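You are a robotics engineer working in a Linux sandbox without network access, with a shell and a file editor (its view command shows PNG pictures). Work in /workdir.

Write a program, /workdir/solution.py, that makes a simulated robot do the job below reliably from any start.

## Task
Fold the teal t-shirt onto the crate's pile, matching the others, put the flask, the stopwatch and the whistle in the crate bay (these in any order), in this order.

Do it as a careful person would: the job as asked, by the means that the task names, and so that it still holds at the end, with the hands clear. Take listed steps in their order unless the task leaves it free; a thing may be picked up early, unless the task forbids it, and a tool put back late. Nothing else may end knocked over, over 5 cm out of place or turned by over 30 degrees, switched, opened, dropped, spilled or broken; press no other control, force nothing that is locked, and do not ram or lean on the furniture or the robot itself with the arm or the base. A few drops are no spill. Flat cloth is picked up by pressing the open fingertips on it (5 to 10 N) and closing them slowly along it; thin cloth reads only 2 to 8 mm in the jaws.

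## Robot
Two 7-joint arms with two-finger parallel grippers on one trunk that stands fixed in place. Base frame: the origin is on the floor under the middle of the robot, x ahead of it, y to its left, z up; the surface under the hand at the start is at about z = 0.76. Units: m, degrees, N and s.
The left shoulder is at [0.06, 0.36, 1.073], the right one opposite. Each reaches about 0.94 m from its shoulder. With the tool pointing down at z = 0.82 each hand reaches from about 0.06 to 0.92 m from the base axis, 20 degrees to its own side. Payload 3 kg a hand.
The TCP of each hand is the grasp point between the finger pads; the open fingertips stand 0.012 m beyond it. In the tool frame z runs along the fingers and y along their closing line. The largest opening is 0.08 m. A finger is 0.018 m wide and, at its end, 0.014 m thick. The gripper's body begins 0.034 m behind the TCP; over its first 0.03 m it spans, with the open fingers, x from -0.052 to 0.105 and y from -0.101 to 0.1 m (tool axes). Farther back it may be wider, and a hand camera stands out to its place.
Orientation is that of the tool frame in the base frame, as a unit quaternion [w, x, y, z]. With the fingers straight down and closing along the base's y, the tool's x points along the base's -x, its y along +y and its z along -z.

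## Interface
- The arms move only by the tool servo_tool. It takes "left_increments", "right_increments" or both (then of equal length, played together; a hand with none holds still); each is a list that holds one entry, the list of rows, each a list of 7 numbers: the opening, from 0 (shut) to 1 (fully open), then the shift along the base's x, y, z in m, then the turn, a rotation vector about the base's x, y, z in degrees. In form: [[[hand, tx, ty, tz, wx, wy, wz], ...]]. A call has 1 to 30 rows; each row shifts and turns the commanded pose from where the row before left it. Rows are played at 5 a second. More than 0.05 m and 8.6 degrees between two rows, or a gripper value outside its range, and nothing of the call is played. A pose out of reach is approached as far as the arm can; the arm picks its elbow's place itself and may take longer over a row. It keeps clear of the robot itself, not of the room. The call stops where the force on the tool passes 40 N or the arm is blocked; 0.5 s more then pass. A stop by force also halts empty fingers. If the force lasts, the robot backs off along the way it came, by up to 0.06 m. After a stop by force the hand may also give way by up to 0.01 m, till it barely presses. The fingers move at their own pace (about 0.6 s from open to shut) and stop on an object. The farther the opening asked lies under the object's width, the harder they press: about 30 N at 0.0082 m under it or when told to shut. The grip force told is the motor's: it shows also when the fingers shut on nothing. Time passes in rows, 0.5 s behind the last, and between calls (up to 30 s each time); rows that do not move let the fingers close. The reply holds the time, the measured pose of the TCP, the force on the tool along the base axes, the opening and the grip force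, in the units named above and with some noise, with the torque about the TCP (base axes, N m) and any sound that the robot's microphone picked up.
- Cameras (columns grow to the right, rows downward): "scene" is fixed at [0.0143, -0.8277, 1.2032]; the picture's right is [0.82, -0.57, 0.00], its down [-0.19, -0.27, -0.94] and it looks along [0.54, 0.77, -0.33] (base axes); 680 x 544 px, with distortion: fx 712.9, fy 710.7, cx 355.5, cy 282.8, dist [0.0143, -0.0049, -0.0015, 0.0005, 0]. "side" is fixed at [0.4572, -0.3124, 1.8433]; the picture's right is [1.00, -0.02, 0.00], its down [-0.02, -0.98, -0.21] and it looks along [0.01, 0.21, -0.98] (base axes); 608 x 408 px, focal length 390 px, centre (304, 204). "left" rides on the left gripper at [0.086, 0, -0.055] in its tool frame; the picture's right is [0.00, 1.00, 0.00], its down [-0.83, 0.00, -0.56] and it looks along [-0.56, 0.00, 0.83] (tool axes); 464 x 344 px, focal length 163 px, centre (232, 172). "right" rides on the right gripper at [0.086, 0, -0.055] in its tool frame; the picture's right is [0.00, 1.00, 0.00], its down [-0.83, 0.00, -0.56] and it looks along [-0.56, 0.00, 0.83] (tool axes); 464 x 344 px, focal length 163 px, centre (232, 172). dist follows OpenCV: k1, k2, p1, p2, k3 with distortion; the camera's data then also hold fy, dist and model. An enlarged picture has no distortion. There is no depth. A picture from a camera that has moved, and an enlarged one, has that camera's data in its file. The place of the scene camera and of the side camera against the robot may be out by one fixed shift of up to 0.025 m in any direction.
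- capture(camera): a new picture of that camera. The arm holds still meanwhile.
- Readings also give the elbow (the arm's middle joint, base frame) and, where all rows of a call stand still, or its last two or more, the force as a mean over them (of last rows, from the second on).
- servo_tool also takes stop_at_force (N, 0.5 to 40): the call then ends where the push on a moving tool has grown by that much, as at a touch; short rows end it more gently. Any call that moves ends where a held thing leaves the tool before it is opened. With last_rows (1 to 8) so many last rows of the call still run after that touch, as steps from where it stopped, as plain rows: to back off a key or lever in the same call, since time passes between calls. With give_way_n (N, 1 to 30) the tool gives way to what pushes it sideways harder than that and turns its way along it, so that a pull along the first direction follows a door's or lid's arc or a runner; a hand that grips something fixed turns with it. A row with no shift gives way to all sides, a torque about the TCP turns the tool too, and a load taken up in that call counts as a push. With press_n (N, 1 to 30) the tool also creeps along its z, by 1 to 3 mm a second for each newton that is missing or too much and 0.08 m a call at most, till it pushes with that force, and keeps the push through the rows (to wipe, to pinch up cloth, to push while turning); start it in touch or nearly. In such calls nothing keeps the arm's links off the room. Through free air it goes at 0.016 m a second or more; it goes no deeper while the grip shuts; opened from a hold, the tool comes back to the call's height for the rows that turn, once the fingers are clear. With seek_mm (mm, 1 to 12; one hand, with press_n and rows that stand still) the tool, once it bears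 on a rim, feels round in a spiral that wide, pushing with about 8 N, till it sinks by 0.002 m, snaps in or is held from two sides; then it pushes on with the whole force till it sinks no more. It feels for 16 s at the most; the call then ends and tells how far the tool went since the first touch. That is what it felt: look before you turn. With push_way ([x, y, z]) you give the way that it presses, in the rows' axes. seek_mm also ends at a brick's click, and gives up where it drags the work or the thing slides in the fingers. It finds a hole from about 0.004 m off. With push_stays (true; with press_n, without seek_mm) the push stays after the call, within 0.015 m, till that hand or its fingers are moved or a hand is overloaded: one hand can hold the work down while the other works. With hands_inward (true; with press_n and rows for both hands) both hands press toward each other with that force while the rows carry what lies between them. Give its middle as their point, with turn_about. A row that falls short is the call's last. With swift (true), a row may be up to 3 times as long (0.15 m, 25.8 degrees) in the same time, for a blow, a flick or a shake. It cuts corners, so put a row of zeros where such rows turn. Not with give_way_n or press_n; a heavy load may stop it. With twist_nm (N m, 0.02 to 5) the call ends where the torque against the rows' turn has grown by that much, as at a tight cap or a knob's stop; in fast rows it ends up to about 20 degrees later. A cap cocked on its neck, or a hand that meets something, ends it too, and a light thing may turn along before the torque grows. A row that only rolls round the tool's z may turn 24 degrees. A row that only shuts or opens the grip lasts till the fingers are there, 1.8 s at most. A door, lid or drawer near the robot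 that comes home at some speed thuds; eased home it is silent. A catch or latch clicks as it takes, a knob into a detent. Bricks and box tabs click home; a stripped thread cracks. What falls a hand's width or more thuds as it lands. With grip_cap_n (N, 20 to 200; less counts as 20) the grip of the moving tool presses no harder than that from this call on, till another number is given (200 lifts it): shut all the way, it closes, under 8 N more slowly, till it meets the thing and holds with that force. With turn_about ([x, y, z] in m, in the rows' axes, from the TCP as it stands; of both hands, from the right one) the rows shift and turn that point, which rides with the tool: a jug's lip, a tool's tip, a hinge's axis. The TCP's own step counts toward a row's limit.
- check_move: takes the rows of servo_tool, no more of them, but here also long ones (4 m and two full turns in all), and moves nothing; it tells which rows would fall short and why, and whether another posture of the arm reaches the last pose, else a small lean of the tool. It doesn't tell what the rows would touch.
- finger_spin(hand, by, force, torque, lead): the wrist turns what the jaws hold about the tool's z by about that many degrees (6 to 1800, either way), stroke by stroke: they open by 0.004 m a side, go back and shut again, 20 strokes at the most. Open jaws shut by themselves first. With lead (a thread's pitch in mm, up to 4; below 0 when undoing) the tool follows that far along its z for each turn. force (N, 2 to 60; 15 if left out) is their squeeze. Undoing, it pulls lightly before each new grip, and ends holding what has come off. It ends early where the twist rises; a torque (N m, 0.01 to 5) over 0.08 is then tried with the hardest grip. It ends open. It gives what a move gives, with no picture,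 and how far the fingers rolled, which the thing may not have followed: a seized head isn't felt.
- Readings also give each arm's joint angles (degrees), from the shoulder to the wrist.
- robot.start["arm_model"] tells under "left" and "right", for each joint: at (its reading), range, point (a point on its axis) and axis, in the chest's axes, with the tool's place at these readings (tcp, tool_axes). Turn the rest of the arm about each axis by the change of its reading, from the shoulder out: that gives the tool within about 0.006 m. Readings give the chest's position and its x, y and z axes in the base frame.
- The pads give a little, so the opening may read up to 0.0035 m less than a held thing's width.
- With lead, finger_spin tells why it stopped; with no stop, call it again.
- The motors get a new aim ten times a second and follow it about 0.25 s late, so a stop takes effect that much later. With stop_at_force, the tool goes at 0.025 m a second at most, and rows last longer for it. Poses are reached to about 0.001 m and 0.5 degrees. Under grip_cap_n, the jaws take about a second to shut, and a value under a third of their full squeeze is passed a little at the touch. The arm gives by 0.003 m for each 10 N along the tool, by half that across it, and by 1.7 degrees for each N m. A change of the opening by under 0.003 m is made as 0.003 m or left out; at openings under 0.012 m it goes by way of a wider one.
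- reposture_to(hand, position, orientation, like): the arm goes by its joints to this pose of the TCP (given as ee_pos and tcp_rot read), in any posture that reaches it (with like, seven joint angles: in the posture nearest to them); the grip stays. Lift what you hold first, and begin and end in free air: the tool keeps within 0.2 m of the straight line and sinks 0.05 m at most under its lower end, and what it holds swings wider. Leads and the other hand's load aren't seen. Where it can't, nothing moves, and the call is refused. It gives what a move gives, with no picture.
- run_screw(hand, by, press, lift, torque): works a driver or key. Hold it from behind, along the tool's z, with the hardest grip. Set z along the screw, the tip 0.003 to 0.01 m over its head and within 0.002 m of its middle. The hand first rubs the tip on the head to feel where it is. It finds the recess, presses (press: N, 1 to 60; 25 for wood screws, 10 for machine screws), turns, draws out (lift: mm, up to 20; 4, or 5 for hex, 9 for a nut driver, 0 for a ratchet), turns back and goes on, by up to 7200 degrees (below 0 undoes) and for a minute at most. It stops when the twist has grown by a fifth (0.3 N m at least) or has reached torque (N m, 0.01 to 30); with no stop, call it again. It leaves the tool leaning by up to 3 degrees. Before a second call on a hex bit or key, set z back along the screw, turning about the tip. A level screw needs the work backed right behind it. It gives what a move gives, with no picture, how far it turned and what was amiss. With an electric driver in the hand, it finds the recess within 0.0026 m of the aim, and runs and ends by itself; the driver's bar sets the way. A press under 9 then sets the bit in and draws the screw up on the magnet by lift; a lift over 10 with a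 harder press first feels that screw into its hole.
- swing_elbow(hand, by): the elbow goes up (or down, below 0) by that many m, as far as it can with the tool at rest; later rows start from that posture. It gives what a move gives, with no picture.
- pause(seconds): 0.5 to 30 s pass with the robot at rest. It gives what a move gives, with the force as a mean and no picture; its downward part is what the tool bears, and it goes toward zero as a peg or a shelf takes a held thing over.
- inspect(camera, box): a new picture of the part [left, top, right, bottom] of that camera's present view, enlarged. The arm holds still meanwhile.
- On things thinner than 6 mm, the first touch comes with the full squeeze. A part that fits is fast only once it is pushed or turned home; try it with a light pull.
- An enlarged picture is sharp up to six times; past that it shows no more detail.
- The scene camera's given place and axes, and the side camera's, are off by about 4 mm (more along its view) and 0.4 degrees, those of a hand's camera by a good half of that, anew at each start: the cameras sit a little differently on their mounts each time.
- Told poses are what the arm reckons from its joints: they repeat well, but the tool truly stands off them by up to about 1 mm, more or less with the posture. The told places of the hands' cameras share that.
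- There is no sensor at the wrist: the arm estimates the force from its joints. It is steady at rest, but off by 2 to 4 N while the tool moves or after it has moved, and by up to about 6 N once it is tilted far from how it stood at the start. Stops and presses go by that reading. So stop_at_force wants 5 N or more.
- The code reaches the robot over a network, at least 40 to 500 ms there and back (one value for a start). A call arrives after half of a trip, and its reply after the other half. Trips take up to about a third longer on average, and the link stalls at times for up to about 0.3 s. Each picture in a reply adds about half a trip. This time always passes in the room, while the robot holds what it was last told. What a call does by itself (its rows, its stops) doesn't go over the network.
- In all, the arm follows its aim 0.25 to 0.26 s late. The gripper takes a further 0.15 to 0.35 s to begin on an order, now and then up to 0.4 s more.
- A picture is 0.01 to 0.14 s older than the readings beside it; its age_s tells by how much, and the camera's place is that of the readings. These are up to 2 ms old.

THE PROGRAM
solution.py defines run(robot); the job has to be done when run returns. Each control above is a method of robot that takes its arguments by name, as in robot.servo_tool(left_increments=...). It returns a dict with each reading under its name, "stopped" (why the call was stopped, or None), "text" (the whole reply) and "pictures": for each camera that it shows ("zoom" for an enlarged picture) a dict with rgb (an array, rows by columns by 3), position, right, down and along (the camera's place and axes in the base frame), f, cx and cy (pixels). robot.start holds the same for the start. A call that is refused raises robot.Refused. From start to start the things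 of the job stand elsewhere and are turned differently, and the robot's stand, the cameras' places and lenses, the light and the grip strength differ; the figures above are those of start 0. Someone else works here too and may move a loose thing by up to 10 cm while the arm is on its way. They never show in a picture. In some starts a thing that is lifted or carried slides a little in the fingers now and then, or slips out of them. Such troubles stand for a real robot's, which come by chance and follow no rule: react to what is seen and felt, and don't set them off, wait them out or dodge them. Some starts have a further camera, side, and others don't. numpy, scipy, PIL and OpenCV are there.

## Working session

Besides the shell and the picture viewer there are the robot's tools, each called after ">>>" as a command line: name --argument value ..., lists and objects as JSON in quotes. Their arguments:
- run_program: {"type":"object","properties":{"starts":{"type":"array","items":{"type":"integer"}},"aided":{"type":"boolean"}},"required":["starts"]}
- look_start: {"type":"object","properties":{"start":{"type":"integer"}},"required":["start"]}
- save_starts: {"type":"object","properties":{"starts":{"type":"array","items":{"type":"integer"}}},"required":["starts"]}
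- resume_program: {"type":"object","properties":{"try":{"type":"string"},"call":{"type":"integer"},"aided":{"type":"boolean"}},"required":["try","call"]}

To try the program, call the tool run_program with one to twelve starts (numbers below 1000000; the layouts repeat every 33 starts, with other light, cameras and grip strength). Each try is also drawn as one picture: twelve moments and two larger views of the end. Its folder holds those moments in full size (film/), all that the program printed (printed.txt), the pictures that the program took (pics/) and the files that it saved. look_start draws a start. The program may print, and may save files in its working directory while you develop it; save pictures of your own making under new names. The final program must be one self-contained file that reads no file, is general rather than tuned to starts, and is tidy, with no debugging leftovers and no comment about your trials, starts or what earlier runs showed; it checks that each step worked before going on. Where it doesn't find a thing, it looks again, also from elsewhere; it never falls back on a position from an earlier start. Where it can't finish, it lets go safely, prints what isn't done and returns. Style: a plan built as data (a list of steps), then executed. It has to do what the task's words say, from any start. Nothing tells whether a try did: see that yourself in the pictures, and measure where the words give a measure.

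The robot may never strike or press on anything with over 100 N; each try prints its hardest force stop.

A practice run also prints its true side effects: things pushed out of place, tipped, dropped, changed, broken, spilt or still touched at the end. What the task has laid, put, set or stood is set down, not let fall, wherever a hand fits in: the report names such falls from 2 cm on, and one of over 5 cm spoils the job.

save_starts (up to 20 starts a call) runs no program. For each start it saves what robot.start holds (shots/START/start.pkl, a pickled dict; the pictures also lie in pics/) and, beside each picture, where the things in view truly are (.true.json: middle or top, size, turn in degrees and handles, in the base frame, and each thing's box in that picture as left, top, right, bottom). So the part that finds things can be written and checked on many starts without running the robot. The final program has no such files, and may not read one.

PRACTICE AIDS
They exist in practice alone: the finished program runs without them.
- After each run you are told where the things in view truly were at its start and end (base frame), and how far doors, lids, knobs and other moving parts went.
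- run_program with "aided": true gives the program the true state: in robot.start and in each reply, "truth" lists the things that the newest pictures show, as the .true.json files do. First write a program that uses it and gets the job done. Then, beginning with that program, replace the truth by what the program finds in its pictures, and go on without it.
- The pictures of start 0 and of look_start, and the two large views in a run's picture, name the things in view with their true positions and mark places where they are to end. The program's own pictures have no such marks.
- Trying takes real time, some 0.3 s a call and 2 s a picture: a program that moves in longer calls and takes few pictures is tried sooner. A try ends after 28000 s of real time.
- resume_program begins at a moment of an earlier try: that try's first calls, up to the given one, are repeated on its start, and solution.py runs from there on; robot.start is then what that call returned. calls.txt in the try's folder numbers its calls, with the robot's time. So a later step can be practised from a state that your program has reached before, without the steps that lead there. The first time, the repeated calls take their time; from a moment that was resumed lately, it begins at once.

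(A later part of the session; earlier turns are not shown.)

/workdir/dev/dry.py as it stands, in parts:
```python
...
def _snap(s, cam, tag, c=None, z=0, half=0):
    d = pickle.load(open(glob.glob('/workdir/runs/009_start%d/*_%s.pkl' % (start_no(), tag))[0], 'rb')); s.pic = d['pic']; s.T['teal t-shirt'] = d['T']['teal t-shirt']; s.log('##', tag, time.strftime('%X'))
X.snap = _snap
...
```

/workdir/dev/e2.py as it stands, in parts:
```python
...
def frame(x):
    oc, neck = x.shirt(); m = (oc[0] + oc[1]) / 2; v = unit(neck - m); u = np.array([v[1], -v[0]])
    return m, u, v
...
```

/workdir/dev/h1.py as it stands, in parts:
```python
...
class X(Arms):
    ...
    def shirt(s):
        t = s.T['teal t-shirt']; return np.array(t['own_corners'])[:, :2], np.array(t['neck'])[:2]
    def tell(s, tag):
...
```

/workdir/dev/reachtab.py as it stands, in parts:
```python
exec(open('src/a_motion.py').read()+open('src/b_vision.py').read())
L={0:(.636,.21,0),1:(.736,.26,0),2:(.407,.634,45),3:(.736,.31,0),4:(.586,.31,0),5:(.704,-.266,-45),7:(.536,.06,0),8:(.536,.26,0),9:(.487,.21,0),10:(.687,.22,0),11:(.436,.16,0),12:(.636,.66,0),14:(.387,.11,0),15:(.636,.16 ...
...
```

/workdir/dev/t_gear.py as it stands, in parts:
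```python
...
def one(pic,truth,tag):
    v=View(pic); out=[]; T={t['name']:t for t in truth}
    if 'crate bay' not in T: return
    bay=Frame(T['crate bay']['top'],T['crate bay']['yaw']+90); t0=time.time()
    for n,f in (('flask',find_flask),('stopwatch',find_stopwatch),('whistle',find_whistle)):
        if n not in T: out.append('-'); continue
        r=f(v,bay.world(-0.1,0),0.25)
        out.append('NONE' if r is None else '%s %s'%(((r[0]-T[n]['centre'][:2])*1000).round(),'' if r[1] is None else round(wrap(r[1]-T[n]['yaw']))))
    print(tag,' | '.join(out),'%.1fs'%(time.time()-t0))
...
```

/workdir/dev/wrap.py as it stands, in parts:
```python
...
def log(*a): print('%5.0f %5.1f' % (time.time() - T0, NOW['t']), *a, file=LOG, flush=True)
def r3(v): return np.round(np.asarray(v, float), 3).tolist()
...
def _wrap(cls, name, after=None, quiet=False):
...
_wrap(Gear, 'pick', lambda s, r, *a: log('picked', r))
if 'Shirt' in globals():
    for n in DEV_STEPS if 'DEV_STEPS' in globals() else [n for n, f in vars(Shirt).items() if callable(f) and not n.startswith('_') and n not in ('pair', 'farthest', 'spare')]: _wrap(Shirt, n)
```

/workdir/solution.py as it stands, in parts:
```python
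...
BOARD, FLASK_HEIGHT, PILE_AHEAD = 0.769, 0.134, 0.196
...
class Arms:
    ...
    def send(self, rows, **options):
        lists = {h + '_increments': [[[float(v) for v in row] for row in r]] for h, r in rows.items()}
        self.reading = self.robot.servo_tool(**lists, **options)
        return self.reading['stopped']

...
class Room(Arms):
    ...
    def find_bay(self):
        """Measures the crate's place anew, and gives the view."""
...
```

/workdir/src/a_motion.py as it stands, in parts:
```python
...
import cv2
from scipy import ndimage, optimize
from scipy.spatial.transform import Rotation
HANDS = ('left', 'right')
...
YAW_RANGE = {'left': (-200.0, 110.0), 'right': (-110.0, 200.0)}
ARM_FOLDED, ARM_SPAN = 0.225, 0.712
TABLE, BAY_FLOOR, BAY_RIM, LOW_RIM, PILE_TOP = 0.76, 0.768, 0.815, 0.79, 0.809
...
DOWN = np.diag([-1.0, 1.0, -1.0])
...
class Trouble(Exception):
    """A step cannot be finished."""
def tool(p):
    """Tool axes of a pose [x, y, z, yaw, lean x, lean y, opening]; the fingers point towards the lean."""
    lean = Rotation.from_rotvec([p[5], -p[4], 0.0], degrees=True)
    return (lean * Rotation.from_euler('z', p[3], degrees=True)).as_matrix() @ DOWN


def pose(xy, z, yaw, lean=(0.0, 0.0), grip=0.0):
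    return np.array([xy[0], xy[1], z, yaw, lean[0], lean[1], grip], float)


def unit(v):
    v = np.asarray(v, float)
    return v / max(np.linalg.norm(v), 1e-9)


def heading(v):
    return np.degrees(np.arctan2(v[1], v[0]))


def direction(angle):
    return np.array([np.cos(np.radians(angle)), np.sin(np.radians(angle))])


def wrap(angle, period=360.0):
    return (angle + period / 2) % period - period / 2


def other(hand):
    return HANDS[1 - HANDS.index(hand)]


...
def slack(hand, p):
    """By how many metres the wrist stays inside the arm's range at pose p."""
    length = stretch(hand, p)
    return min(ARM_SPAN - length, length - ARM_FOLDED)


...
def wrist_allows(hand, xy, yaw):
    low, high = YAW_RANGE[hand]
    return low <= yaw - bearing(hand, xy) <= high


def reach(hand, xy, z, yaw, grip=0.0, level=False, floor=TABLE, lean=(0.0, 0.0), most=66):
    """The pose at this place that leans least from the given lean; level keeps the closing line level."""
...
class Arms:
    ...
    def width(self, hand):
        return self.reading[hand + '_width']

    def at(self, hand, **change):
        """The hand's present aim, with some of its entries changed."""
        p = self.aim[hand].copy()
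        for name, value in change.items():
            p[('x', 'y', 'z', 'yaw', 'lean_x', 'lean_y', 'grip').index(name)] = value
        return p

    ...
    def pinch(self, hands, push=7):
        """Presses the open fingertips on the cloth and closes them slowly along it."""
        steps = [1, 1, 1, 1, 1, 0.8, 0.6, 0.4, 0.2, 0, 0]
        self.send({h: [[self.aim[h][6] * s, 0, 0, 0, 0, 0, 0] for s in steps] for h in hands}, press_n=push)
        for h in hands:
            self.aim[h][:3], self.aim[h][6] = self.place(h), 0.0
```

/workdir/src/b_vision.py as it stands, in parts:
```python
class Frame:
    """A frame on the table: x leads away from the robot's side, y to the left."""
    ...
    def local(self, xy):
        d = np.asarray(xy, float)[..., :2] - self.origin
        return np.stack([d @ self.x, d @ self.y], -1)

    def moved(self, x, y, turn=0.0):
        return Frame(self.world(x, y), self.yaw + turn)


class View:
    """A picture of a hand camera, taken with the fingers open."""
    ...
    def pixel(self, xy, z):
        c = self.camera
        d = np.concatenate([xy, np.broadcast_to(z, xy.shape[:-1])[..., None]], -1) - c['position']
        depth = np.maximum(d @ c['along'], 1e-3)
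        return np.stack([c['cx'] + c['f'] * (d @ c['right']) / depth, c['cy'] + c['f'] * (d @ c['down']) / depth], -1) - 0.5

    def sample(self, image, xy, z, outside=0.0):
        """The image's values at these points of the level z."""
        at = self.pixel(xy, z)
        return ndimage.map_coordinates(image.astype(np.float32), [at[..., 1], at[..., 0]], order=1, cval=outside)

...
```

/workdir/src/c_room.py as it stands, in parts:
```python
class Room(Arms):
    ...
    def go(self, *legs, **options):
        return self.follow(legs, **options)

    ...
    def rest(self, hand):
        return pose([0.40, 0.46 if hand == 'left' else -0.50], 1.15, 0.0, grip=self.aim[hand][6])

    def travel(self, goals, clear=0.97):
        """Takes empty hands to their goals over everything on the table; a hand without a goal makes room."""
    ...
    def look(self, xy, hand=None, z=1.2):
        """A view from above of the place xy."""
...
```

```bash
cd /workdir; sed -i 's/ARM_FOLDED, ARM_SPAN = 0.225, 0.712/ARM_FOLDED, ARM_SPAN = 0.212, 0.712/' src/a_motion.py; cat >> src/b_vision.py <<'EOF'


class Outline:
    """The shirt as seen from above: points in the frame of the table's edge."""

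    def __init__(self, points, printed):
        self.points, self.printed = points, printed
        (self.near, self.right), (self.far, self.left) = np.percentile(points, [0.2, 99.8], axis=0)
        self.middle = points.mean(0)

    def sides(self, x, band=0.01):
        """Its left and right edge at x."""
        ys = self.points[abs(self.points[:, 0] - np.clip(x, self.near, self.far)) < band, 1]
        return np.percentile(ys, [99.7, 0.3])

    def ends(self, y, band=0.008):
        """Its near and far edge at y."""
        xs = self.points[abs(self.points[:, 1] - np.clip(y, self.right, self.left)) < band, 0]
        return np.percentile(xs, [0.3, 99.7])

    def tip(self, way):
        """Its outermost point in a direction."""
        out = self.points @ unit(way)
        return self.points[out > out.max() - 0.004].mean(0)

    def span(self):
        """The left and right end of its longest span across."""
        way = max(direction(np.arange(50, 131, 2)).T, key=lambda w: np.ptp(self.points @ w))
        return self.tip(way), self.tip(-way)


def find_shirt(view, edge, bay, centre, z):
    """Outline of the largest teal thing on the table outside the crate; centre is given in the edge's frame."""
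    steps = np.arange(-0.42, 0.42, 0.002)
    grid = centre + np.stack(np.meshgrid(steps, steps, indexing='ij'), -1)
    world = edge.world(grid[..., 0], grid[..., 1])
    free = (grid[..., 0] > -0.004) & ((abs(bay.local(world) - [0.144, 0.0]) - [0.2, 0.14]).max(-1) > 0.012)
    teal = (view.sample(view.teal(), world, z) > 0.5) & free
    whole = ndimage.binary_fill_holes(ndimage.binary_closing(teal, iterations=3))
    labels, count = ndimage.label(ndimage.binary_opening(whole, iterations=2))
    sizes = np.bincount(labels.ravel(), minlength=2)[1:]
    if sizes.max() * 0.002 ** 2 < 0.012:
        return None
    shirt = labels == sizes.argmax() + 1
    light = view.sample(view.rgb[..., 0], world, z)
    return Outline(grid[shirt], grid[ndimage.binary_erosion(shirt, iterations=6) & (light > 2.5 * np.median(light[shirt]) + 10)])
EOF
cat > dev/t_heap.py <<'EOF'
import glob,pickle
exec(open('src/a_motion.py').read()+open('src/b_vision.py').read())
for f in sorted(glob.glob('runs/004_start*/05_right.pkl')):
    d=pickle.load(open(f,'rb')); T={t['name']:t for t in d['truth']}
    for g in sorted(glob.glob(f[:-12]+'0[13]*.pkl')):
        for t in pickle.load(open(g,'rb'))['truth']: T.setdefault(t['name'],t)
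    bay=Frame(T['crate bay']['top'],T['crate bay']['yaw']+90); edge=bay.moved(-0.185,0); sh=T['teal t-shirt']
    o=find_shirt(View(d['pic']),edge,bay,edge.local(sh['centre']),0.775)
    L,R=o.span(); e=unit(R-L); n=np.array([e[1],-e[0]]); n*=-np.sign(n[0])
    oc=edge.local(np.array(sh['own_corners']))
    print(f[9:16],'mid',o.middle.round(3),'span %.3f'%np.linalg.norm(L-R),round(heading(-e)),'R',((oc[2]-R)@np.array([e,n]).T).round(3),'L',((oc[3]-L)@np.array([e,n]).T).round(3),'area %.4f'%(len(o.points)*4e-6),len(o.printed),'cam',edge.local(d['pic']['position']).round(2))
for f in sorted(glob.glob('runs/009_start*/0[12]_*.pkl'))+sorted(glob.glob('runs/009_start*/*halved.pkl')):
    d=pickle.load(open(f,'rb')); s=f.split('start')[1].split('/')[0]
    bx,by={'1':(.736,.26),'21':(.736,.26),'8':(.536,.26),'13':(.736,.31),'16':(.686,.26),'30':(.636,.26)}[s]; bay=Frame((bx,by),0); edge=bay.moved(-0.185,0)
    o=find_shirt(View(d['pic']),edge,bay,np.array([0.2,-0.45]),0.768)
    print(f[9:-4],np.round([o.near,o.far,o.left,o.right],3),'w',[round(-np.diff(o.sides(x))[0],3) for x in (o.near+0.03,o.near+0.1,o.far-0.1,o.far-0.03)],'print',len(o.printed),o.printed.mean(0).round(3) if len(o.printed) else '')
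EOF
python3 dev/t_heap.py; grep PINCH runs/009_start*/log.txt | awk '{print}' | grep -n "" | awk -F: '{print $2":"$3}' | awk '{c[$1]++; if (c[$1]<=3) print}' | cut -c1-130
```

```text
start1/ mid [ 0.146 -0.61 ] span 0.249 120 R [-0.049  0.03 ] L [ 0.027 -0.02 ] area 0.0301 0 cam [ 0.12 -0.51]
start14 mid [ 0.097 -0.684] span 0.252 121 R [-0.055  0.021] L [ 0.021 -0.018] area 0.0308 45 cam [ 0.17 -0.5 ]
start25 mid [ 0.114 -0.708] span 0.253 119 R [-0.059  0.021] L [ 0.019 -0.019] area 0.0300 0 cam [ 0.17 -0.5 ]
start27 mid [ 0.109 -0.66 ] span 0.248 118 R [-0.051  0.025] L [ 0.022 -0.017] area 0.0296 33 cam [ 0.17 -0.5 ]
start28 mid [ 0.106 -0.597] span 0.245 116 R [-0.047  0.026] L [ 0.024 -0.02 ] area 0.0296 0 cam [ 0.17 -0.5 ]
start3/ mid [ 0.117 -0.637] span 0.248 112 R [-0.05   0.029] L [ 0.024 -0.018] area 0.0298 2 cam [ 0.12 -0.52]
start5/ mid [ 0.199 -0.594] span 0.248 127 R [-0.052  0.036] L [ 0.022 -0.014] area 0.0289 0 cam [ 0.17 -0.5 ]
start6/ mid [ 0.161 -0.596] span 0.246 125 R [-0.049  0.03 ] L [ 0.023 -0.017] area 0.0292 11 cam [ 0.17 -0.5 ]
start1/01_c1 [ 0.06   0.384 -0.164 -0.62 ] w [np.float64(0.3), np.float64(0.314), np.float64(0.354), np.float64(0.464)] print 0 
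start1/02_c2 [-0.004  0.312 -0.212 -0.572] w [np.float64(0.36), np.float64(0.308), np.float64(0.3), np.float64(0.29)] print 0 
start13/01_c1 [ 0.032  0.356 -0.2   -0.682] w [np.float64(0.342), np.float64(0.346), np.float64(0.37), np.float64(0.498)] print 0 
start13/02_c2 [-0.004  0.362 -0.246 -0.68 ] w [np.float64(0.444), np.float64(0.346), np.float64(0.34), np.float64(0.344)] print 0 
start16/01_c1 [ 0.03   0.35  -0.196 -0.68 ] w [np.float64(0.338), np.float64(0.344), np.float64(0.358), np.float64(0.497)] print 0 
start16/02_c2 [-0.004  0.384 -0.238 -0.666] w [np.float64(0.436), np.float64(0.386), np.float64(0.336), np.float64(0.336)] print 0 
start21/01_c1 [ 0.03   0.352 -0.216 -0.68 ] w [np.float64(0.346), np.float64(0.346), np.float64(0.348), np.float64(0.472)] print 0 
start21/02_c2 [-0.004  0.338 -0.254 -0.652] w [np.float64(0.4), np.float64(0.342), np.float64(0.34), np.float64(0.344)] print 0 
start30/01_c1 [ 0.026  0.344 -0.182 -0.68 ] w [np.float64(0.342), np.float64(0.344), np.float64(0.366), np.float64(0.504)] print 0 
start30/02_c2 [-0.004  0.438 -0.234 -0.654] w [np.float64(0.416), np.float64(0.418), np.float64(0.338), np.float64(0.344)] print 0 
start8/01_c1 [ 0.034  0.35  -0.186 -0.674] w [np.float64(0.342), np.float64(0.346), np.float64(0.371), np.float64(0.492)] print 0 
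start8/02_c2 [ 0.056  0.516 -0.24  -0.636] w [np.float64(0.323), np.float64(0.4), np.float64(0.342), np.float64(0.334)] print 0 
start1/07_halved [ 0.07   0.308 -0.288 -0.556] w [np.float64(0.27), np.float64(0.262), np.float64(0.26), np.float64(0.197)] print 928 [ 0.156 -0.382]
start13/07_halved [ 0.09   0.326 -0.304 -0.564] w [np.float64(0.228), np.float64(0.233), np.float64(0.236), np.float64(0.252)] print 1158 [ 0.191 -0.449]
start16/07_halved [ 0.112  0.35  -0.332 -0.57 ] w [np.float64(0.222), np.float64(0.239), np.float64(0.233), np.float64(0.206)] print 813 [ 0.228 -0.445]
start21/07_halved [ 0.054  0.294 -0.33  -0.584] w [np.float64(0.24), np.float64(0.254), np.float64(0.242), np.float64(0.222)] print 1099 [ 0.158 -0.439]
start30/07_halved [ 0.17   0.416 -0.328 -0.628] w [np.float64(0.236), np.float64(0.286), np.float64(0.291), np.float64(0.184)] print 929 [ 0.289 -0.456]
start8/05_halved [ 0.27   0.52  -0.344 -0.62 ] w [np.float64(0.24), np.float64(0.274), np.float64(0.254), np.float64(0.205)] print 1127 [ 0.394 -0.448]
runs/009_start1/log.txt:  151   9.2 PINCH try 0 dur 4.2 right w0.0045 z0.7757 lean[0. 0.] slack0.145
runs/009_start1/log.txt:  369  17.6 PINCH try 0 dur 2.2 left w0.0385 z0.7737 lean[ 15. -16.] slack0.000
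runs/009_start1/log.txt:  548  24.9 PINCH try 1 dur 5.5 left w0.0050 z0.7737 lean[ 15. -16.] slack0.000
runs/009_start13/log.txt:  181  10.1 PINCH try 0 dur 4.6 right w0.0047 z0.7769 lean[0. 0.] slack0.183
runs/009_start13/log.txt:  451  19.7 PINCH try 0 dur 5.5 left w0.0044 z0.7755 lean[ 0. -6.] slack0.002
runs/009_start13/log.txt:  801  43.4 PINCH try 0 dur 4.0 left w0.0030 z0.7742 lean[0. 0.] slack0.163 right w0.0031 z0.7748 lean[0.
runs/009_start16/log.txt:  221  12.9 PINCH try 0 dur 8.0 right w0.0049 z0.7738 lean[0. 0.] slack0.215
runs/009_start16/log.txt:  425  20.6 PINCH try 0 dur 4.2 left w0.0042 z0.7765 lean[0. 0.] slack0.019
runs/009_start16/log.txt:  806  48.0 PINCH try 0 dur 9.0 left w0.0030 z0.7741 lean[0. 0.] slack0.179 right w0.0030 z0.7746 lean[0.
runs/009_start21/log.txt:  125   9.0 PINCH try 0 dur 3.6 right w0.0046 z0.7738 lean[0. 0.] slack0.130
runs/009_start21/log.txt:  350  16.7 PINCH try 0 dur 3.7 left w0.0042 z0.7770 lean[  0. -20.] slack0.001
runs/009_start21/log.txt:  687  40.4 PINCH try 0 dur 4.7 left w0.0028 z0.7747 lean[0. 0.] slack0.140 right w0.0028 z0.7742 lean[0.
runs/009_start30/log.txt:  172  10.6 PINCH try 0 dur 4.7 right w0.0042 z0.7763 lean[0. 0.] slack0.273
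runs/009_start30/log.txt:  429  19.6 PINCH try 0 dur 4.2 left w0.0042 z0.7759 lean[ 0. -8.] slack0.002
runs/009_start30/log.txt:  834  46.5 PINCH try 0 dur 6.7 left w0.0032 z0.7745 lean[0. 0.] slack0.225 right w0.0029 z0.7743 lean[0.
runs/009_start8/log.txt:  154   9.5 PINCH try 0 dur 4.5 right w0.0046 z0.7752 lean[0. 0.] slack0.346
runs/009_start8/log.txt:  467  21.5 PINCH try 0 dur 8.3 left w0.0078 z0.7761 lean[0. 0.] slack0.059
runs/009_start8/log.txt:  860  46.3 PINCH try 0 dur 8.7 left w0.0061 z0.7743 lean[0. 0.] slack0.290 right w0.0078 z0.7744 lean[0. 
```

```bash
cd /workdir; python3 - <<'EOF'
s=open('src/a_motion.py').read()
s=s.replace('''    lean = Rotation.from_rotvec([p[5], -p[4], 0.0], degrees=True)
    return (lean * Rotation.from_euler('z', p[3], degrees=True)).as_matrix() @ DOWN
''','''    lean, turn = (cv2.Rodrigues(np.radians(v))[0] for v in ([p[5], -p[4], 0.0], [0.0, 0.0, p[3]]))
    return lean @ turn @ DOWN
''')
s=s.replace("from scipy import ndimage, optimize","from scipy import ndimage")
open('src/a_motion.py','w').write(s)
EOF
cat > src/e_cloth.py <<'EOF'


SIDE = {'left': 1, 'right': -1}


class Cloth(Gear):
    """Handles cloth; places are given in the frame of the table's edge."""

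    def __init__(self, robot):
        super().__init__(robot)
        self.shirt = None

    def hold(self, hand, x, y, z, yaw=None, grip=0.0, level=False, inward=0.0, floor=TABLE):
        """A pose that reaches the place; if not told otherwise the fingers close along x and the camera points outwards."""
        yaw = -90.0 * SIDE[hand] if yaw is None else yaw
        return reach(hand, self.edge.world(x, y), z, self.edge.yaw + yaw, grip, level, floor, -inward * SIDE[hand] * self.edge.y)

    def pair(self, x, y, z, half, inward=0.0, floor=TABLE, **pace):
        """A leg for both hands, each half to its side of the place."""
        return {**{h: self.hold(h, x, y + SIDE[h] * half, z, inward=inward, floor=floor) for h in HANDS}, **pace}

    def farthest(self, leg_at, low=0.13, high=0.6):
        """The largest x for which the hands reach the leg that leg_at makes of it."""
        for _ in range(8):
            x = (low + high) / 2
            leg = leg_at(x)
            low, high = (x, high) if min(slack(h, leg[h]) for h in HANDS if h in leg) >= 0 else (low, x)
        return low

    def see(self, x, y, z=0.768):
        """Takes the shirt's outline from above."""
        for height, aside in ((1.2, 0.0), (1.28, -0.15), (1.28, 0.15)):
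            centre = np.array([x, y + aside])
            place = self.edge.world(*centre)
            hand = 'right' if slack('right', pose(place, 1.2, 0.0)) > -0.1 else 'left'
            self.shirt = find_shirt(self.look(place, hand, height), self.edge, self.bay, centre, z)
            if self.shirt:
                return self.shirt
        raise Trouble('the shirt was not found')

    def grab(self, spots, opening=0.5, z=0.78, push=8, inward=0.0):
        """Pinches cloth; spots gives for each hand the place, the yaw and the way to go farther in after a miss."""
        todo = dict(spots)
        for attempt in range(3):
            low = {h: self.hold(h, *(np.array(xy) + 0.008 * attempt * np.array(deeper)), z, yaw, opening + 0.1 * attempt, True, inward)
                   for h, (xy, yaw, deeper) in todo.items()}
            high = {h: np.array([*p[:2], z + (0.02 if attempt else 0.07), *p[3:]]) for h, p in low.items()}
            self.go({**high, 'rows': 4}, {**low, 'step': 0.035})
            self.pinch(list(todo), push + attempt)
            todo = {h: spot for h, spot in todo.items() if not self.has_cloth(h)}
            if not todo:
                return True
        self.let_go(list(spots))
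        return False

    def has_cloth(self, hand):
        return 0.0012 < self.width(hand) < 0.025

    def approach(self, spots, opening, inward=0.0):
        """Brings empty hands over the places that they are to pinch."""
        wide = 0.06 * (len(spots) - 1)
        self.travel({h: self.hold(h, xy[0], xy[1] + SIDE[h] * wide, 0.96, yaw, opening, inward=inward) for h, (xy, yaw, _) in spots.items()})

    def let_go(self, hands, opening=0.4):
        self.go({**{h: self.at(h, grip=opening) for h in hands}, 'rows': 4}, {h: self.at(h, grip=opening, z=self.aim[h][2] + 0.07) for h in hands})

    def fold_over(self, start, end):
        """With one hand, takes the cloth's edge at start and lays it down at end."""
        start, end = np.array(start), np.array(end)

        def effort(choice):
            hand, yaw = choice
            poses = [self.hold(hand, *start, 0.775, yaw, level=True), self.hold(hand, *end, 0.787, yaw)]
            short = sum(max(-slack(hand, p), 0) for p in poses) + (not wrist_allows(hand, poses[0], poses[0][3]))
            return 3000 * short + np.hypot(*poses[0][4:6]) + 0.3 * abs(wrap(yaw, 180)) + 0.05 * abs(yaw) + 8 * (hand == 'left')
        hand, yaw = min(((h, y) for h in HANDS for y in (0, 20, -20, 40, -40, -180 * SIDE[h])), key=effort)
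        spots = {hand: (start, yaw, unit(end - start))}
        self.approach(spots, 0.5)
        if self.grab(spots):
            apex, foot = 0.4 * np.linalg.norm(end - start), self.aim[hand][2]
            self.go(*({hand: self.hold(hand, *(start + f * (end - start)), foot + f * (0.787 - foot) + k * apex, yaw), 'step': 0.035}
                      for f, k in ((0.15, 0.5), (0.5, 1.0), (0.85, 0.55), (1.0, 0.0))))
            self.let_go([hand])

    def carry(self, *legs):
        """Moves both hands with cloth in them; a leg that falls short does not keep the next ones from being tried."""
        legs = list(legs)
        while legs and self.go(*legs) and all(map(self.has_cloth, HANDS)):
            gaps = [sum(np.linalg.norm(leg[h][:3] - self.place(h)) for h in HANDS) for leg in legs]
            legs = legs[int(np.argmin(gaps)) + 1:]
        return all(map(self.has_cloth, HANDS))
EOF
```

```text
(no output)
```

```bash
cd /workdir; for s in 1 8 13 16 21 30; do echo $s $(sed -n '6p' runs/009_start$s/log.txt | cut -c12-120) ; python3 - <<EOF
import json
d=json.load(open('/workdir/shots/$s/pics/000_right.true.json'))
print('   truth', [t['own_corners'][3] for t in d['things'] if t['name']=='teal t-shirt'])
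EOF
done; sed -n 1,14p runs/009_start21/log.txt | cut -c1-170
```

```text
1 21 l [ 0.651 -0.262 0.784] w0.0480 f[-0.7, -0.9, 0.8]
   truth [[0.651, -0.26, 0.761]]
8 8 l [ 0.449 -0.265 0.784] w0.0481 f[0.7, -0.3, -2.1]
   truth [[0.443, -0.26, 0.761]]
13 8 l [ 0.665 -0.175 0.784] w0.0480 f[-0.5, 1.6, 1.9]
   truth [[0.664, -0.167, 0.761]]
16 8 l [ 0.562 -0.232 0.784] w0.0479 f[1.0, 0.5, 0.2]
   truth [[0.559, -0.232, 0.761]]
21 8 l [ 0.63 -0.254 0.784] w0.0479 f[0.8, -1.1, -0.1]
   truth [[0.627, -0.256, 0.761]]
30 9 l [ 0.532 -0.303 0.783] w0.0477 f[1.3, -1.1, -0.5]
   truth [[0.533, -0.301, 0.761]]
    6   3.4     12  l [ 0.636 -0.039  1.019] w0.0479 f[1.4, -0.2, -0.7] r [ 0.721 -0.424  0.92 ] w0.0479 f[-0.3, -1.2, 1.0]
   30   5.4     6  r [ 0.722 -0.425  0.783] w0.0479 f[-1.3, 0.5, 0.7]
  125   9.0     11  r [ 0.722 -0.425  0.774] w0.0046 f[1.0, 0.5, 8.1]
  125   9.0 PINCH try 0 dur 3.6 right w0.0046 z0.7738 lean[0. 0.] slack0.130
  167  10.3     3  r [ 0.72  -0.505  0.855] w0.0046 f[-1.5, -2.3, 0.5]
  248  13.0     8  l [ 0.63  -0.254  0.784] w0.0479 f[0.8, -1.1, -0.1]
  350  16.7     11  l [ 0.632 -0.259  0.777] w0.0042 f[0.2, -0.4, 8.7]
  350  16.7 PINCH try 0 dur 3.7 left w0.0042 z0.7770 lean[  0. -20.] slack0.001
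  509  22.4     24  l [0.873 0.04  0.815] w0.0042 f[-1.6, -1.1, -0.3] r [ 0.876 -0.411  0.82 ] w0.0046 f[-1.8, -1.5, -0.5]
  551  24.9     6  l [0.876 0.041 0.889] w0.0560 f[-1.8, -1.2, 0.3] r [ 0.876 -0.41   0.89 ] w0.0560 f[1.2, -1.9, 1.1]
  558  28.7     14  l [0.4   0.419 1.15 ] w0.0560 f[-0.2, -0.1, 0.9] r [ 0.695 -0.19   1.199] w0.0780 f[1.0, -2.2, 0.5]
  560  28.7 ## c1 own [[-0.15, -0.261], [-0.152, -0.599], [0.138, -0.677], [0.142, -0.209]] neck [0.018, -0.435] top 0.818 open 0.67 corners [[-0.154, -0.6], [0.162, -0.6
  565  33.0     12  l [0.587 0.    0.98 ] w0.0403 f[0.7, -1.5, -0.6] r [ 0.584 -0.339  0.98 ] w0.0399 f[-0.3, -1.0, -2.2]
  581  35.7     6  l [ 0.594 -0.018  0.78 ] w0.0403 f[0.7, -2.6, -0.4] r [ 0.592 -0.323  0.78 ] w0.0399 f[-0.1, -1.8, 0.0]
```

```bash
cd /workdir; cat > src/f_shirt.py <<'EOF'


SHIRT_LENGTH, SHIRT_WIDTH, FOLDED_HALF, SLEEVE_LINE = 0.478, 0.344, 0.097, -0.445


class Shirt(Cloth):
    """Spreads and folds the shirt."""

    def nearest_hang(self):
        """How near to the robot the hands can hold the shirt up."""
        return max(0.015, 0.325 - self.edge.origin @ self.edge.x)

    def least_lean(self, hand, xy, yaws):
        """Of these yaws the first with which the hand pinches there nearly upright, else the best; and its lean."""
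        def lean(yaw):
            p = self.hold(hand, *xy, 0.775, yaw, level=True)
            return np.hypot(p[4], p[5]) + 3000 * max(-slack(hand, p), 0)
        yaw = min(yaws, key=lambda y: max(lean(y), 20))
        return yaw, lean(yaw)

    def take_sleeves(self):
        """Pinches the two ends of the shirt that lie farthest apart."""
        shirt = self.see(0.15, -0.55, 0.775)
        left, right = shirt.span()
        across = unit(right - left)
        near, heap = np.array([across[1], -across[0]]), np.linalg.norm(right - left) < 0.3
        left = left + (0.019 * across - 0.019 * near if heap else 0.014 * across)
        right = right + (0.021 * near - 0.046 * across if heap else -0.014 * across)
        yaws = (-90, -80, -70, -60, -50)
        pull = next((d for d in np.arange(0, 0.3, 0.02) if self.least_lean('left', left + [0, d], yaws)[1] < (30 if d else 40)), 0.3)
        if pull:
            spots = {'right': (left, 90, across)}
            self.approach(spots, 0.6)
            if self.grab(spots, 0.6, 0.783):
                left = left + [0, pull]
                self.go({'right': self.at('right', z=0.8)}, {'right': self.hold('right', *left, 0.79), 'step': 0.03})
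                self.let_go(['right'])
        spots = {'right': (right, 90, -across), 'left': (left, self.least_lean('left', left, yaws)[0], across)}
        self.travel({'right': self.hold('right', *right, 0.92, grip=0.6), 'left': self.hold('left', 0.12, max(left[1] + 0.2, -0.3), 1.02, grip=0.6)})
        if not self.grab({'right': spots['right']}, 0.6, 0.783):
            return False
        if heap:
            self.go({'right': self.hold('right', *(right + [0, -0.08]), 0.86)})
        return self.grab({'left': spots['left']}, 0.6, 0.783)

    def spread_front_up(self):
        """Hangs the shirt by its sleeves and draws it away over the table; tells whether the hem then lies straight."""
        if self.take_sleeves():
            x = self.nearest_hang()
            path = ((0.07, 1.05, 0.17), (0.0, 1.13, 0.225), (0.0, 1.04, 0.225), (0.04, 0.94, 0.225), (0.17, 0.85, 0.225), (0.315, 0.82, 0.225))
            if not self.carry(*(self.pair(x + ahead, SLEEVE_LINE, z, half) for ahead, z, half in path)):
                self.bring_back()
        self.let_go(HANDS, 0.7)
        shirt = self.see(0.19, SLEEVE_LINE)
        widths = [-np.diff(shirt.sides(shirt.near + x))[0] for x in (0.035, 0.1)]
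        return all(abs(w - SHIRT_WIDTH) < 0.022 for w in widths)

    def bring_back(self):
        """After a slip, lays what is still held down on the table."""
        for hand in filter(self.has_cloth, HANDS):
            self.go({other(hand): self.rest(other(hand))})
            self.go({hand: self.hold(hand, 0.36, SLEEVE_LINE + 0.1 * SIDE[hand], max(self.aim[hand][2], 1.0))},
                    {hand: self.hold(hand, 0.2, SLEEVE_LINE + 0.1 * SIDE[hand], 0.83), 'step': 0.035})

    def folding_place(self):
        """The line on which the shirt is best folded, and how far the hem can be drawn along it."""
        def hem(y):
            corner = max(self.farthest(lambda x: {h: self.hold(h, x, y + 0.16 * SIDE[h] ** 2 - 0.12 * (h == 'left'), 0.775, -30 * SIDE[h], level=True)}) for h in HANDS)
            return min(self.farthest(lambda x: self.pair(x, y, 0.805, 0.156)), corner + 0.06, 0.5)
        y = max((-0.45, -0.42, -0.39, -0.5, -0.55, -0.6), key=lambda y: hem(y) - 0.4 * abs(y + 0.45))
        return y, hem(y)

    def spread_front_down(self):
        """Hangs the shirt by its hem and lays it down away from the robot; tells whether it then lies flat."""
        shirt, spots = self.shirt, {}
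        for hand in HANDS:
            y = shirt.sides(shirt.near + 0.035)[HANDS.index(hand)] - SIDE[hand] * 0.017
            spots[hand] = (np.array([max(shirt.ends(y)[0] + 0.009, 0.016), y]), -90 * SIDE[hand], (1, 0))
        self.approach(spots, 0.5)
        if self.grab(spots):
            half, (y, hem) = np.linalg.norm(spots['left'][0] - spots['right'][0]) / 2, self.folding_place()
            if hem < 0.465:
                path = ((-0.045, 1.25), (-0.015, 0.95), (0.085, 0.85), (hem, 0.805))
            else:
                path = ((0.015, 1.25), (0.025, 1.2), (0.285, 0.97), (hem, 0.795))
            first = self.nearest_hang()
            if not self.carry(*(self.pair(x, y, z, half) for x, z in ((first + 0.1, 1.0), (max(first, 0.055), 1.27), *path))):
                self.bring_back()
            self.let_go(HANDS)
        shirt = self.see(0.24, self.folding_place()[0])
        widths = [-np.diff(shirt.sides(shirt.far - x))[0] for x in (0.045, 0.1, 0.15)]
        return all(abs(w - SHIRT_WIDTH) < 0.022 for w in widths) and shirt.far - shirt.near > 0.3 and len(shirt.printed) < 150

    def spread(self):
        for attempt in range(4):
            if (self.spread_front_up() or attempt % 2) and self.spread_front_down():
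                return
        raise Trouble('the shirt does not lie flat')
EOF
python3 - <<'EOF'
s=open('/workdir/src/f_shirt.py').read()
s=s.replace("y + 0.16 * SIDE[h] ** 2 - 0.12 * (h == 'left'), 0.775","y + (0.04 if h == 'left' else 0.165), 0.775")
open('/workdir/src/f_shirt.py','w').write(s)
EOF
```

```text
(no output)
```

```bash
cd /workdir; python3 - <<'EOF'
s=open('/workdir/src/f_shirt.py').read()
s=s.replace('''        near, heap = np.array([across[1], -across[0]]), np.linalg.norm(right - left) < 0.3
        left = left + (0.019 * across - 0.019 * near if heap else 0.014 * across)
        right = right + (0.021 * near - 0.046 * across if heap else -0.014 * across)
''','''        near, heap = np.array([across[1], -across[0]]), np.linalg.norm(right - left) < 0.3
        if heap:
            left, right = left + 0.019 * (across - near), right + 0.021 * near - 0.046 * across
        else:
            left, right = (np.maximum(shirt.tip((0, s)) - [0, 0.016 * s], [0.016, -np.inf]) for s in (1, -1))
''')
s=s.replace("SHIRT_LENGTH, SHIRT_WIDTH, FOLDED_HALF, SLEEVE_LINE = 0.478, 0.344, 0.097, -0.445","SHIRT_LENGTH, SHIRT_WIDTH, SLEEVE_LINE = 0.478, 0.344, -0.445")
s=s.replace('''    """Spreads and folds the shirt."""
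''','''    """Spreads and folds the shirt."""

    line = hem = None
''')
s+='''
    def fold_side(self, x, side, crease, allowed):
        """Folds the edge at x over a crease along the shirt, if it lies farther out than allowed."""
        out = side * (self.shirt.sides(x)[side < 0] - self.line)
        if out > allowed:
            self.fold_over((x, self.line + side * (out - 0.008)), (x, self.line + side * (2 * crease - out + 0.004)))
        return out > allowed

    def look_along(self):
        return self.see(max(self.hem - 0.2, 0.16), self.line)

    def fold_at(self, x, crease, allowed):
        for _ in range(3):
            if not any([self.fold_side(x, side, crease, allowed) for side in (1, -1)]):
                return
            self.look_along()

    def tuck(self, allowed=0.124):
        """Folds in whatever still sticks out at the sides."""
        for _ in range(3):
            xs = np.arange(max(self.shirt.near + 0.015, 0.027), self.shirt.far - 0.015, 0.005)
            out = ndimage.uniform_filter1d(np.array([self.shirt.sides(x) - self.line for x in xs]) * [1, -1], 3, axis=0)
            if not any([self.fold_side(xs[out[:, k].argmax()], side, 0.1, allowed) for k, side in enumerate((1, -1))]):
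                return
            self.look_along()

    def fold_sides(self):
        shirt = self.shirt
        self.line = shirt.sides(shirt.far - 0.07).mean()
        self.hem = shirt.ends(self.line)[1]
        corner = self.farthest(lambda x: {'right': self.hold('right', x, self.line + 0.165, 0.775, 20, level=True, floor=TABLE + 0.004)})
        self.fold_at(np.clip(corner, self.hem - 0.06, self.hem - 0.035), 0.106, 0.135)
        self.fold_at(max(self.hem - SHIRT_LENGTH + 0.14, 0.027), 0.098, 0.135)
        self.tuck()

    def take_pair(self, x_of, y, half, opening=0.5, z=0.783, push=8):
        """Pinches with both hands, each half to its side of y and at the x that x_of gives there; gives their middle."""
        spots = {h: (np.array([x_of(y + SIDE[h] * half), y + SIDE[h] * half]), -90 * SIDE[h], (1, 0)) for h in HANDS}
        self.approach(spots, opening, 12)
        if not self.grab(spots, opening, z, push, 12):
            raise Trouble('the shirt could not be pinched')
        return np.mean([self.edge.local(self.place(h))[0] for h in HANDS])

    def hitch(self):
        """Draws a collar that hangs over the table's edge up onto the table."""
        by = 0.03 + SHIRT_LENGTH - self.hem
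        x = self.take_pair(lambda y: 0.035, self.line, 0.085)
        self.carry(*(self.pair(x + ahead, self.line, z, 0.085, 12, step=0.03) for ahead, z in ((0.02, 0.81), (0.6 * by, 0.83), (by, 0.8))))
        self.let_go(HANDS)
        self.look_along()

    def fold_in_half(self, half=0.075, depth=0.018, opening=0.65):
        """Lays the collar on the hem."""
        for _ in range(2):
            if self.shirt.ends(self.line + half)[0] < 0.004 or self.shirt.ends(self.line - half)[0] < 0.004:
                self.hitch()
        self.take_pair(lambda y: max(self.shirt.ends(y)[0], 0.008) + depth, self.line, half, opening)
        end = min(self.hem - 0.025 - depth, self.farthest(lambda x: self.pair(x, self.line, 0.8, half, 12)))
        path = ((-0.423 + depth, 0.83), (-0.375, 0.89), (-0.28, 0.95), (-0.19, 0.96), (-0.05, 0.875), (0.0, 0.8))
        self.carry(*(self.pair(end + x, self.line, z, half, 12, step=0.033) for x, z in path))
        self.let_go(HANDS)
        self.see(end - 0.09, self.line, 0.778)
'''
open('/workdir/src/f_shirt.py','w').write(s)
EOF
cat > src/g_pile.py <<'EOF'


class Job(Shirt):
    """Lays the folded shirt on the pile, drawing the crate within reach for that."""

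    home = None

    def crate_shift(self):
        """The least shift of the crate that brings the far edge of its pile within reach of both hands."""
        x, y = self.edge.local(self.bay.origin)

        def lack(dy):
            return x + PILE_AHEAD + 0.12 - self.farthest(lambda far: self.pair(far, y + dy, 1.05, 0.085, 12, 0.82), high=0.7)
        for dy in np.arange(0, -0.185, -0.02):
            if lack(dy) <= 0:
                return np.array([0.0, dy])
        if lack(-0.18) < 0.03:
            return np.array([-0.015, -0.18])
        return np.array([-np.clip(lack(-0.32) + 0.005, 0.0, x - 0.055), -0.32])

    def push_piece(self, dy):
        """Slides the folded shirt sideways under the open fingertips."""
        x, y = self.shirt.middle + [0.0, -0.07]
        self.travel({'right': self.hold('right', x, y, 0.86, grip=1.0)})
        self.go({'right': self.hold('right', x, y, 0.79, grip=1.0, level=True), 'step': 0.03})
        self.send({'right': [[1, 0, 0, 0, 0, 0, 0]] * 4 + [[1, *(dy / 12 * self.edge.y), 0, 0, 0, 0]] * 12}, press_n=4)
        self.aim['right'][:3] = self.place('right')
        self.go({'right': self.at('right', z=0.88)})
        self.see(x, y + 0.07 + dy, 0.778)

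    def slide_crate(self, *stops):
        """Takes the bay's left wall and leads the crate through these frames."""
        def on_wall(frame, z, grip):
            return reach('left', frame.world(-0.015, 0.137), z, frame.yaw - 180, grip, True, lean=10 * frame.x)
        self.travel({'left': on_wall(self.bay, 1.0, 0.4)}, clear=1.0)
        if not self.go({'left': on_wall(self.bay, 0.803, 0.4), 'step': 0.03}):
            self.go({'left': self.at('left', grip=0.0), 'rows': 3})
            if self.width('left') > 0.002:
                self.go(*({'left': on_wall(frame, 0.803, 0.0), 'step': 0.018} for frame in stops))
                self.bay = Frame(self.place('left'), self.aim['left'][3] + 180).moved(0.015, -0.137)
        self.go({'left': self.at('left', grip=0.4), 'rows': 4}, {'left': self.at('left', grip=0.4, z=1.0)})
        self.find_bay()

    def draw_crate(self):
        dx, dy = self.crate_shift()
        room = self.edge.local(self.bay.origin)[1] + dy - 0.152
        for _ in range(2):
            if self.shirt.left > room:
                self.push_piece(room - self.shirt.left - 0.008)
        if dy:
            self.home = self.bay
            self.slide_crate(self.home.moved(0, dy), self.home.moved(dx, dy))
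            self.see(*self.shirt.middle, 0.778)

    def return_crate(self):
        for _ in range(3):
            if not self.home or np.linalg.norm(self.bay.world(0.14, 0) - self.home.world(0.14, 0)) < 0.02:
                return
            self.slide_crate(self.home.moved(0, self.home.local(self.bay.origin)[1]), self.home)
        raise Trouble('the crate is not back in its place')

    def lay_on_pile(self):
        """Lifts the folded shirt by its fold, and lays it from the pile's far edge to its near edge."""
        left, right = self.shirt.sides(self.shirt.near + 0.03, 0.015)
        half, y = max(0.08, (left - right) / 2 - 0.022), (left + right) / 2
        x = self.take_pair(lambda y: self.shirt.ends(y)[0] + 0.008, y, half, 0.6, 0.785, 9)
        middle, line = self.edge.local(self.bay.world(PILE_AHEAD, 0.004))
        near = middle - 0.108
        far = min(self.farthest(lambda far: self.pair(far, line, 1.055, half, 12, 0.82), high=0.7), near + 0.24)
        path = ((x + 0.02, y, 0.86, 0.03), (x + 0.08, y, 0.97, 0.03), (x + 0.1, y, 1.08, 0.04), (far, line, 1.08, 0.03), (far, line, 1.05, 0.02),
                (far - 0.015, line, 1.015, 0.015), (near + 0.055, line, 0.89, 0.025), (near, line, 0.838, 0.02))
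        self.carry(*(self.pair(px, py, z, half, 12, 0.82, step=step) for px, py, z, step in path))
        self.let_go(HANDS)


PLAN = [
    ('find the crate', Job.survey),
    ('spread the shirt front down', Job.spread),
    ('fold in its sides', Job.fold_sides),
    ('fold it in half', Job.fold_in_half),
    ('draw the crate within reach', Job.draw_crate),
    ('lay the shirt on the pile', Job.lay_on_pile),
    ('put the crate back', Job.return_crate),
    ('put the flask in the bay', Job.stow, 'flask'),
    ('put the stopwatch in the bay', Job.stow, 'stopwatch'),
    ('put the whistle in the bay', Job.stow, 'whistle'),
]
EOF
python3 - <<'EOF'
s=open('/workdir/dev/wrap.py').read()
a=s.index("if 'Shirt' in globals():")
s=s[:a]+'''for n in ('take_sleeves', 'spread_front_up', 'spread_front_down', 'bring_back', 'fold_sides', 'tuck', 'hitch', 'fold_in_half', 'folding_place'):
    _wrap(Shirt, n, lambda s, r, *a, n=n, **k: r is not None and log('=', n, r))
for n in ('crate_shift', 'push_piece', 'slide_crate', 'draw_crate', 'return_crate', 'lay_on_pile'):
    _wrap(Job, n, lambda s, r, *a, n=n, **k: r is not None and log('=', n, r))
_wrap(Cloth, 'fold_over')
def _seen(s, o, *a, **k):
    log('SEEN x', r3([o.near, o.far]), 'y', r3([o.left, o.right]), 'sides', [np.round(o.sides(x) * 1000).astype(int).tolist() for x in np.linspace(o.near + 0.03, o.far - 0.03, 5)], 'print', len(o.printed), r3(o.printed.mean(0)) if len(o.printed) else '')
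_wrap(Cloth, 'see', _seen, True)
def play(j, steps):
    for text, f, *a in steps:
        try: getattr(j, f.__name__)(*a)
        except Exception as e:
            log('FAILED', text, repr(e), traceback.format_exc()); print('failed', text); return
'''
open('/workdir/dev/wrap.py','w').write(s)
EOF
cat > dev/f1.py <<'EOF'
def run(robot):
    play(Job(robot), PLAN)
EOF
cat > dev/mk.sh <<'EOF'
#!/bin/sh
cd /workdir; cat src/[a-g]_*.py dev/wrap.py "$@" > solution.py; python3 -c "import ast;ast.parse(open('solution.py').read())"
EOF
chmod +x dev/mk.sh; dev/mk.sh dev/f1.py; cat dev/dry.py | head -30
```

```text
import glob
_pose = pose
def pose(xy, z, yaw, lean=(0.0, 0.0), grip=0.0): return _pose(xy, max(z, 0.88), yaw, lean, grip)
def _send(s, rows, **o):
    st = Arms.send(s, rows, **o)
    s.log('   ', st or '', *['%s %s y%.0f J%s' % (h[0], np.round(s.place(h), 2), s.aim[h][3], np.round(s.reading[h + '_joint angles']).astype(int)) for h in rows]); return st
X.send = _send
X.pinch = lambda s, hands, push=0: None
X.width = lambda s, h: 0.004
def _snap(s, cam, tag, c=None, z=0, half=0):
    d = pickle.load(open(glob.glob('/workdir/runs/009_start%d/*_%s.pkl' % (start_no(), tag))[0], 'rb')); s.pic = d['pic']; s.T['teal t-shirt'] = d['T']['teal t-shirt']; s.log('##', tag, time.strftime('%X'))
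X.snap = _snap
def slide(x, path):
    x.log('slide')
    if path[0] == (0, 0): x.T['folded teal t-shirt'] = {'centre': [*x.W(0.196 + path[-1][0], path[-1][1]), 0.8]}
    x.take = lambda r: None; away(x, 'right')
def shift_piece(x, to, how): pass
_run = run
def run(robot):
    r = robot.check_move(right_increments=[[[1, 0.6, 0, 0, 0, 0, 0]]]); print({k: v for k, v in r.items() if k != 'pictures'}, file=open('check.txt', 'w'))
    _run(robot)
```

```bash
cd /workdir; cat > dev/mock.py <<'EOF'
import sys,os,glob,pickle
os.makedirs('/workdir/tmp/m_start21',exist_ok=True); os.chdir('/workdir/tmp/m_start21')
exec(open('/workdir/solution.py').read())
class R:
    class Refused(Exception): pass
    def __init__(s):
        s.p={'left':np.array([.54,.25,1.1]),'right':np.array([.52,-.19,1.13])}; s.R={h:DOWN.copy() for h in HANDS}; s.w={h:.08 for h in HANDS}; s.t=0; s.start=s.read()
    def read(s):
        d={'time_s':s.t,'stopped':None,'text':''}
        for h in HANDS:
            q=Rotation.from_matrix(s.R[h]).as_quat(); d.update({h+'_ee_pos':s.p[h].tolist(),h+'_tcp_rot':[q[3],*q[:3]],h+'_width':s.w[h],h+'_force':[0,0,0],h+'_joint angles':[0]*7})
        return d
    def servo_tool(s,**k):
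        n=set()
        for h in HANDS:
            for r in k.get(h+'_increments',[[]])[0]:
                assert np.linalg.norm(r[1:4])<=.05 and np.linalg.norm(r[4:])<=8.6 and 0<=r[0]<=1
                s.p[h]=s.p[h]+r[1:4]; s.R[h]=Rotation.from_rotvec(r[4:],degrees=True).as_matrix()@s.R[h]; s.w[h]=max(r[0]*.08,.004)
            if h+'_increments' in k: n.add(len(k[h+'_increments'][0]))
        assert len(n)==1 and max(n)<=30, n
        s.t+=max(n)*.2+.6; return s.read()
    def capture(s,camera): return {'pictures':{camera:s.pic}}
r=R(); j=Job(r); j.bay=Frame((.736,.26),0); j.edge=j.bay.moved(-.185,0)
P=lambda t: pickle.load(open(glob.glob('/workdir/runs/009_start21/*_%s.pkl'%t)[0],'rb'))['pic']
seq=[pickle.load(open('/workdir/runs/004_start1/05_right.pkl','rb'))['pic']]+[P(t) for t in 'c1 c2 hems sleeves sleeves sleeves sleeves hitch halved shifted shifted shifted'.split()]
def picture(self,h):
    r.pic=seq.pop(0) if len(seq)>1 else seq[0]; return View(r.pic)
Job.picture=picture; Job.find_bay=lambda s: log('bay',s.bay.origin,s.bay.yaw)
_f=Job.follow
def follow(s,legs,**o):
    for l in legs:
        for h in HANDS:
            if h in l and slack(h,l[h])<0: log('   SHORT',h,r3(l[h]),round(slack(h,l[h]),3))
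    return _f(s,legs,**o)
Job.follow=follow
play(j,PLAN[1:7])
EOF
python3 dev/mock.py; grep -v "^ *[0-9]* *[0-9.]*     [0-9]" tmp/m_start21/log.txt | cut -c1-210
```

```text
failed fold in its sides
    0   0.0 > spread_front_up
    0   0.0 > take_sleeves
    0   1.8 SEEN x [0.056, 0.254] y [-0.504, -0.722] sides [[-502, -667], [-504, -704], [-510, -720], [-524, -726], [-577, -682]] print 0 
    0  10.0 PINCH right w0.0040 z0.7830 lean[0. 0.] yaw90
    0  16.2 PINCH left w0.0040 z0.7830 lean[ 10. -17.] yaw-60
    0  16.2 = take_sleeves True
    0  23.4    SHORT right [0.881, -0.41, 0.97, 90.0, 7.985, -0.486, 0.7] -0.0
    0  27.2 SEEN x [0.03, 0.352] y [-0.215, -0.681] sides [[-261, -607], [-261, -607], [-261, -607], [-257, -607], [-215, -689]] print 0 
    0  27.2 = spread_front_up True
    0  27.2 > spread_front_down
    0  35.0 PINCH left w0.0040 z0.7800 lean[0. 0.] yaw-90 right w0.0040 z0.7800 lean[0. 0.] yaw90
    0  35.0 > folding_place
    0  35.0 = folding_place (-0.42, 0.3209375)
    0  44.0 > folding_place
    1  44.0 = folding_place (-0.42, 0.3209375)
    1  48.0 SEEN x [-0.004, 0.338] y [-0.254, -0.652] sides [[-252, -652], [-278, -620], [-280, -620], [-280, -622], [-280, -624]] print 0 
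    1  48.0 = spread_front_down True
    1  48.0 > fold_sides
    1  48.0   ! fold_sides ValueError('The truth value of an empty array is ambiguous. Use `array.size > 0` to check that an array is not empty.')
    1  48.0 Traceback (most recent call last):
  File "<string>", line 998, in g
  File "<string>", line 858, in fold_sides
  File "<string>", line 840, in fold_at
  File "<string>", line 831, in fold_side
ValueError: The truth value of an empty array is ambiguous. Use `array.size > 0` to check that an array is not empty.

    1  48.0 FAILED fold in its sides ValueError('The truth value of an empty array is ambiguous. Use `array.size > 0` to check that an array is not empty.') Traceback (most recent call last):
  File "<string>", line 1042, in play
  File "<string>", line 998, in g
  File "<string>", line 858, in fold_sides
  File "<string>", line 840, in fold_at
  File "<string>", line 831, in fold_side
ValueError: The truth value of an empty array is ambiguous. Use `array.size > 0` to check that an array is not empty.
```

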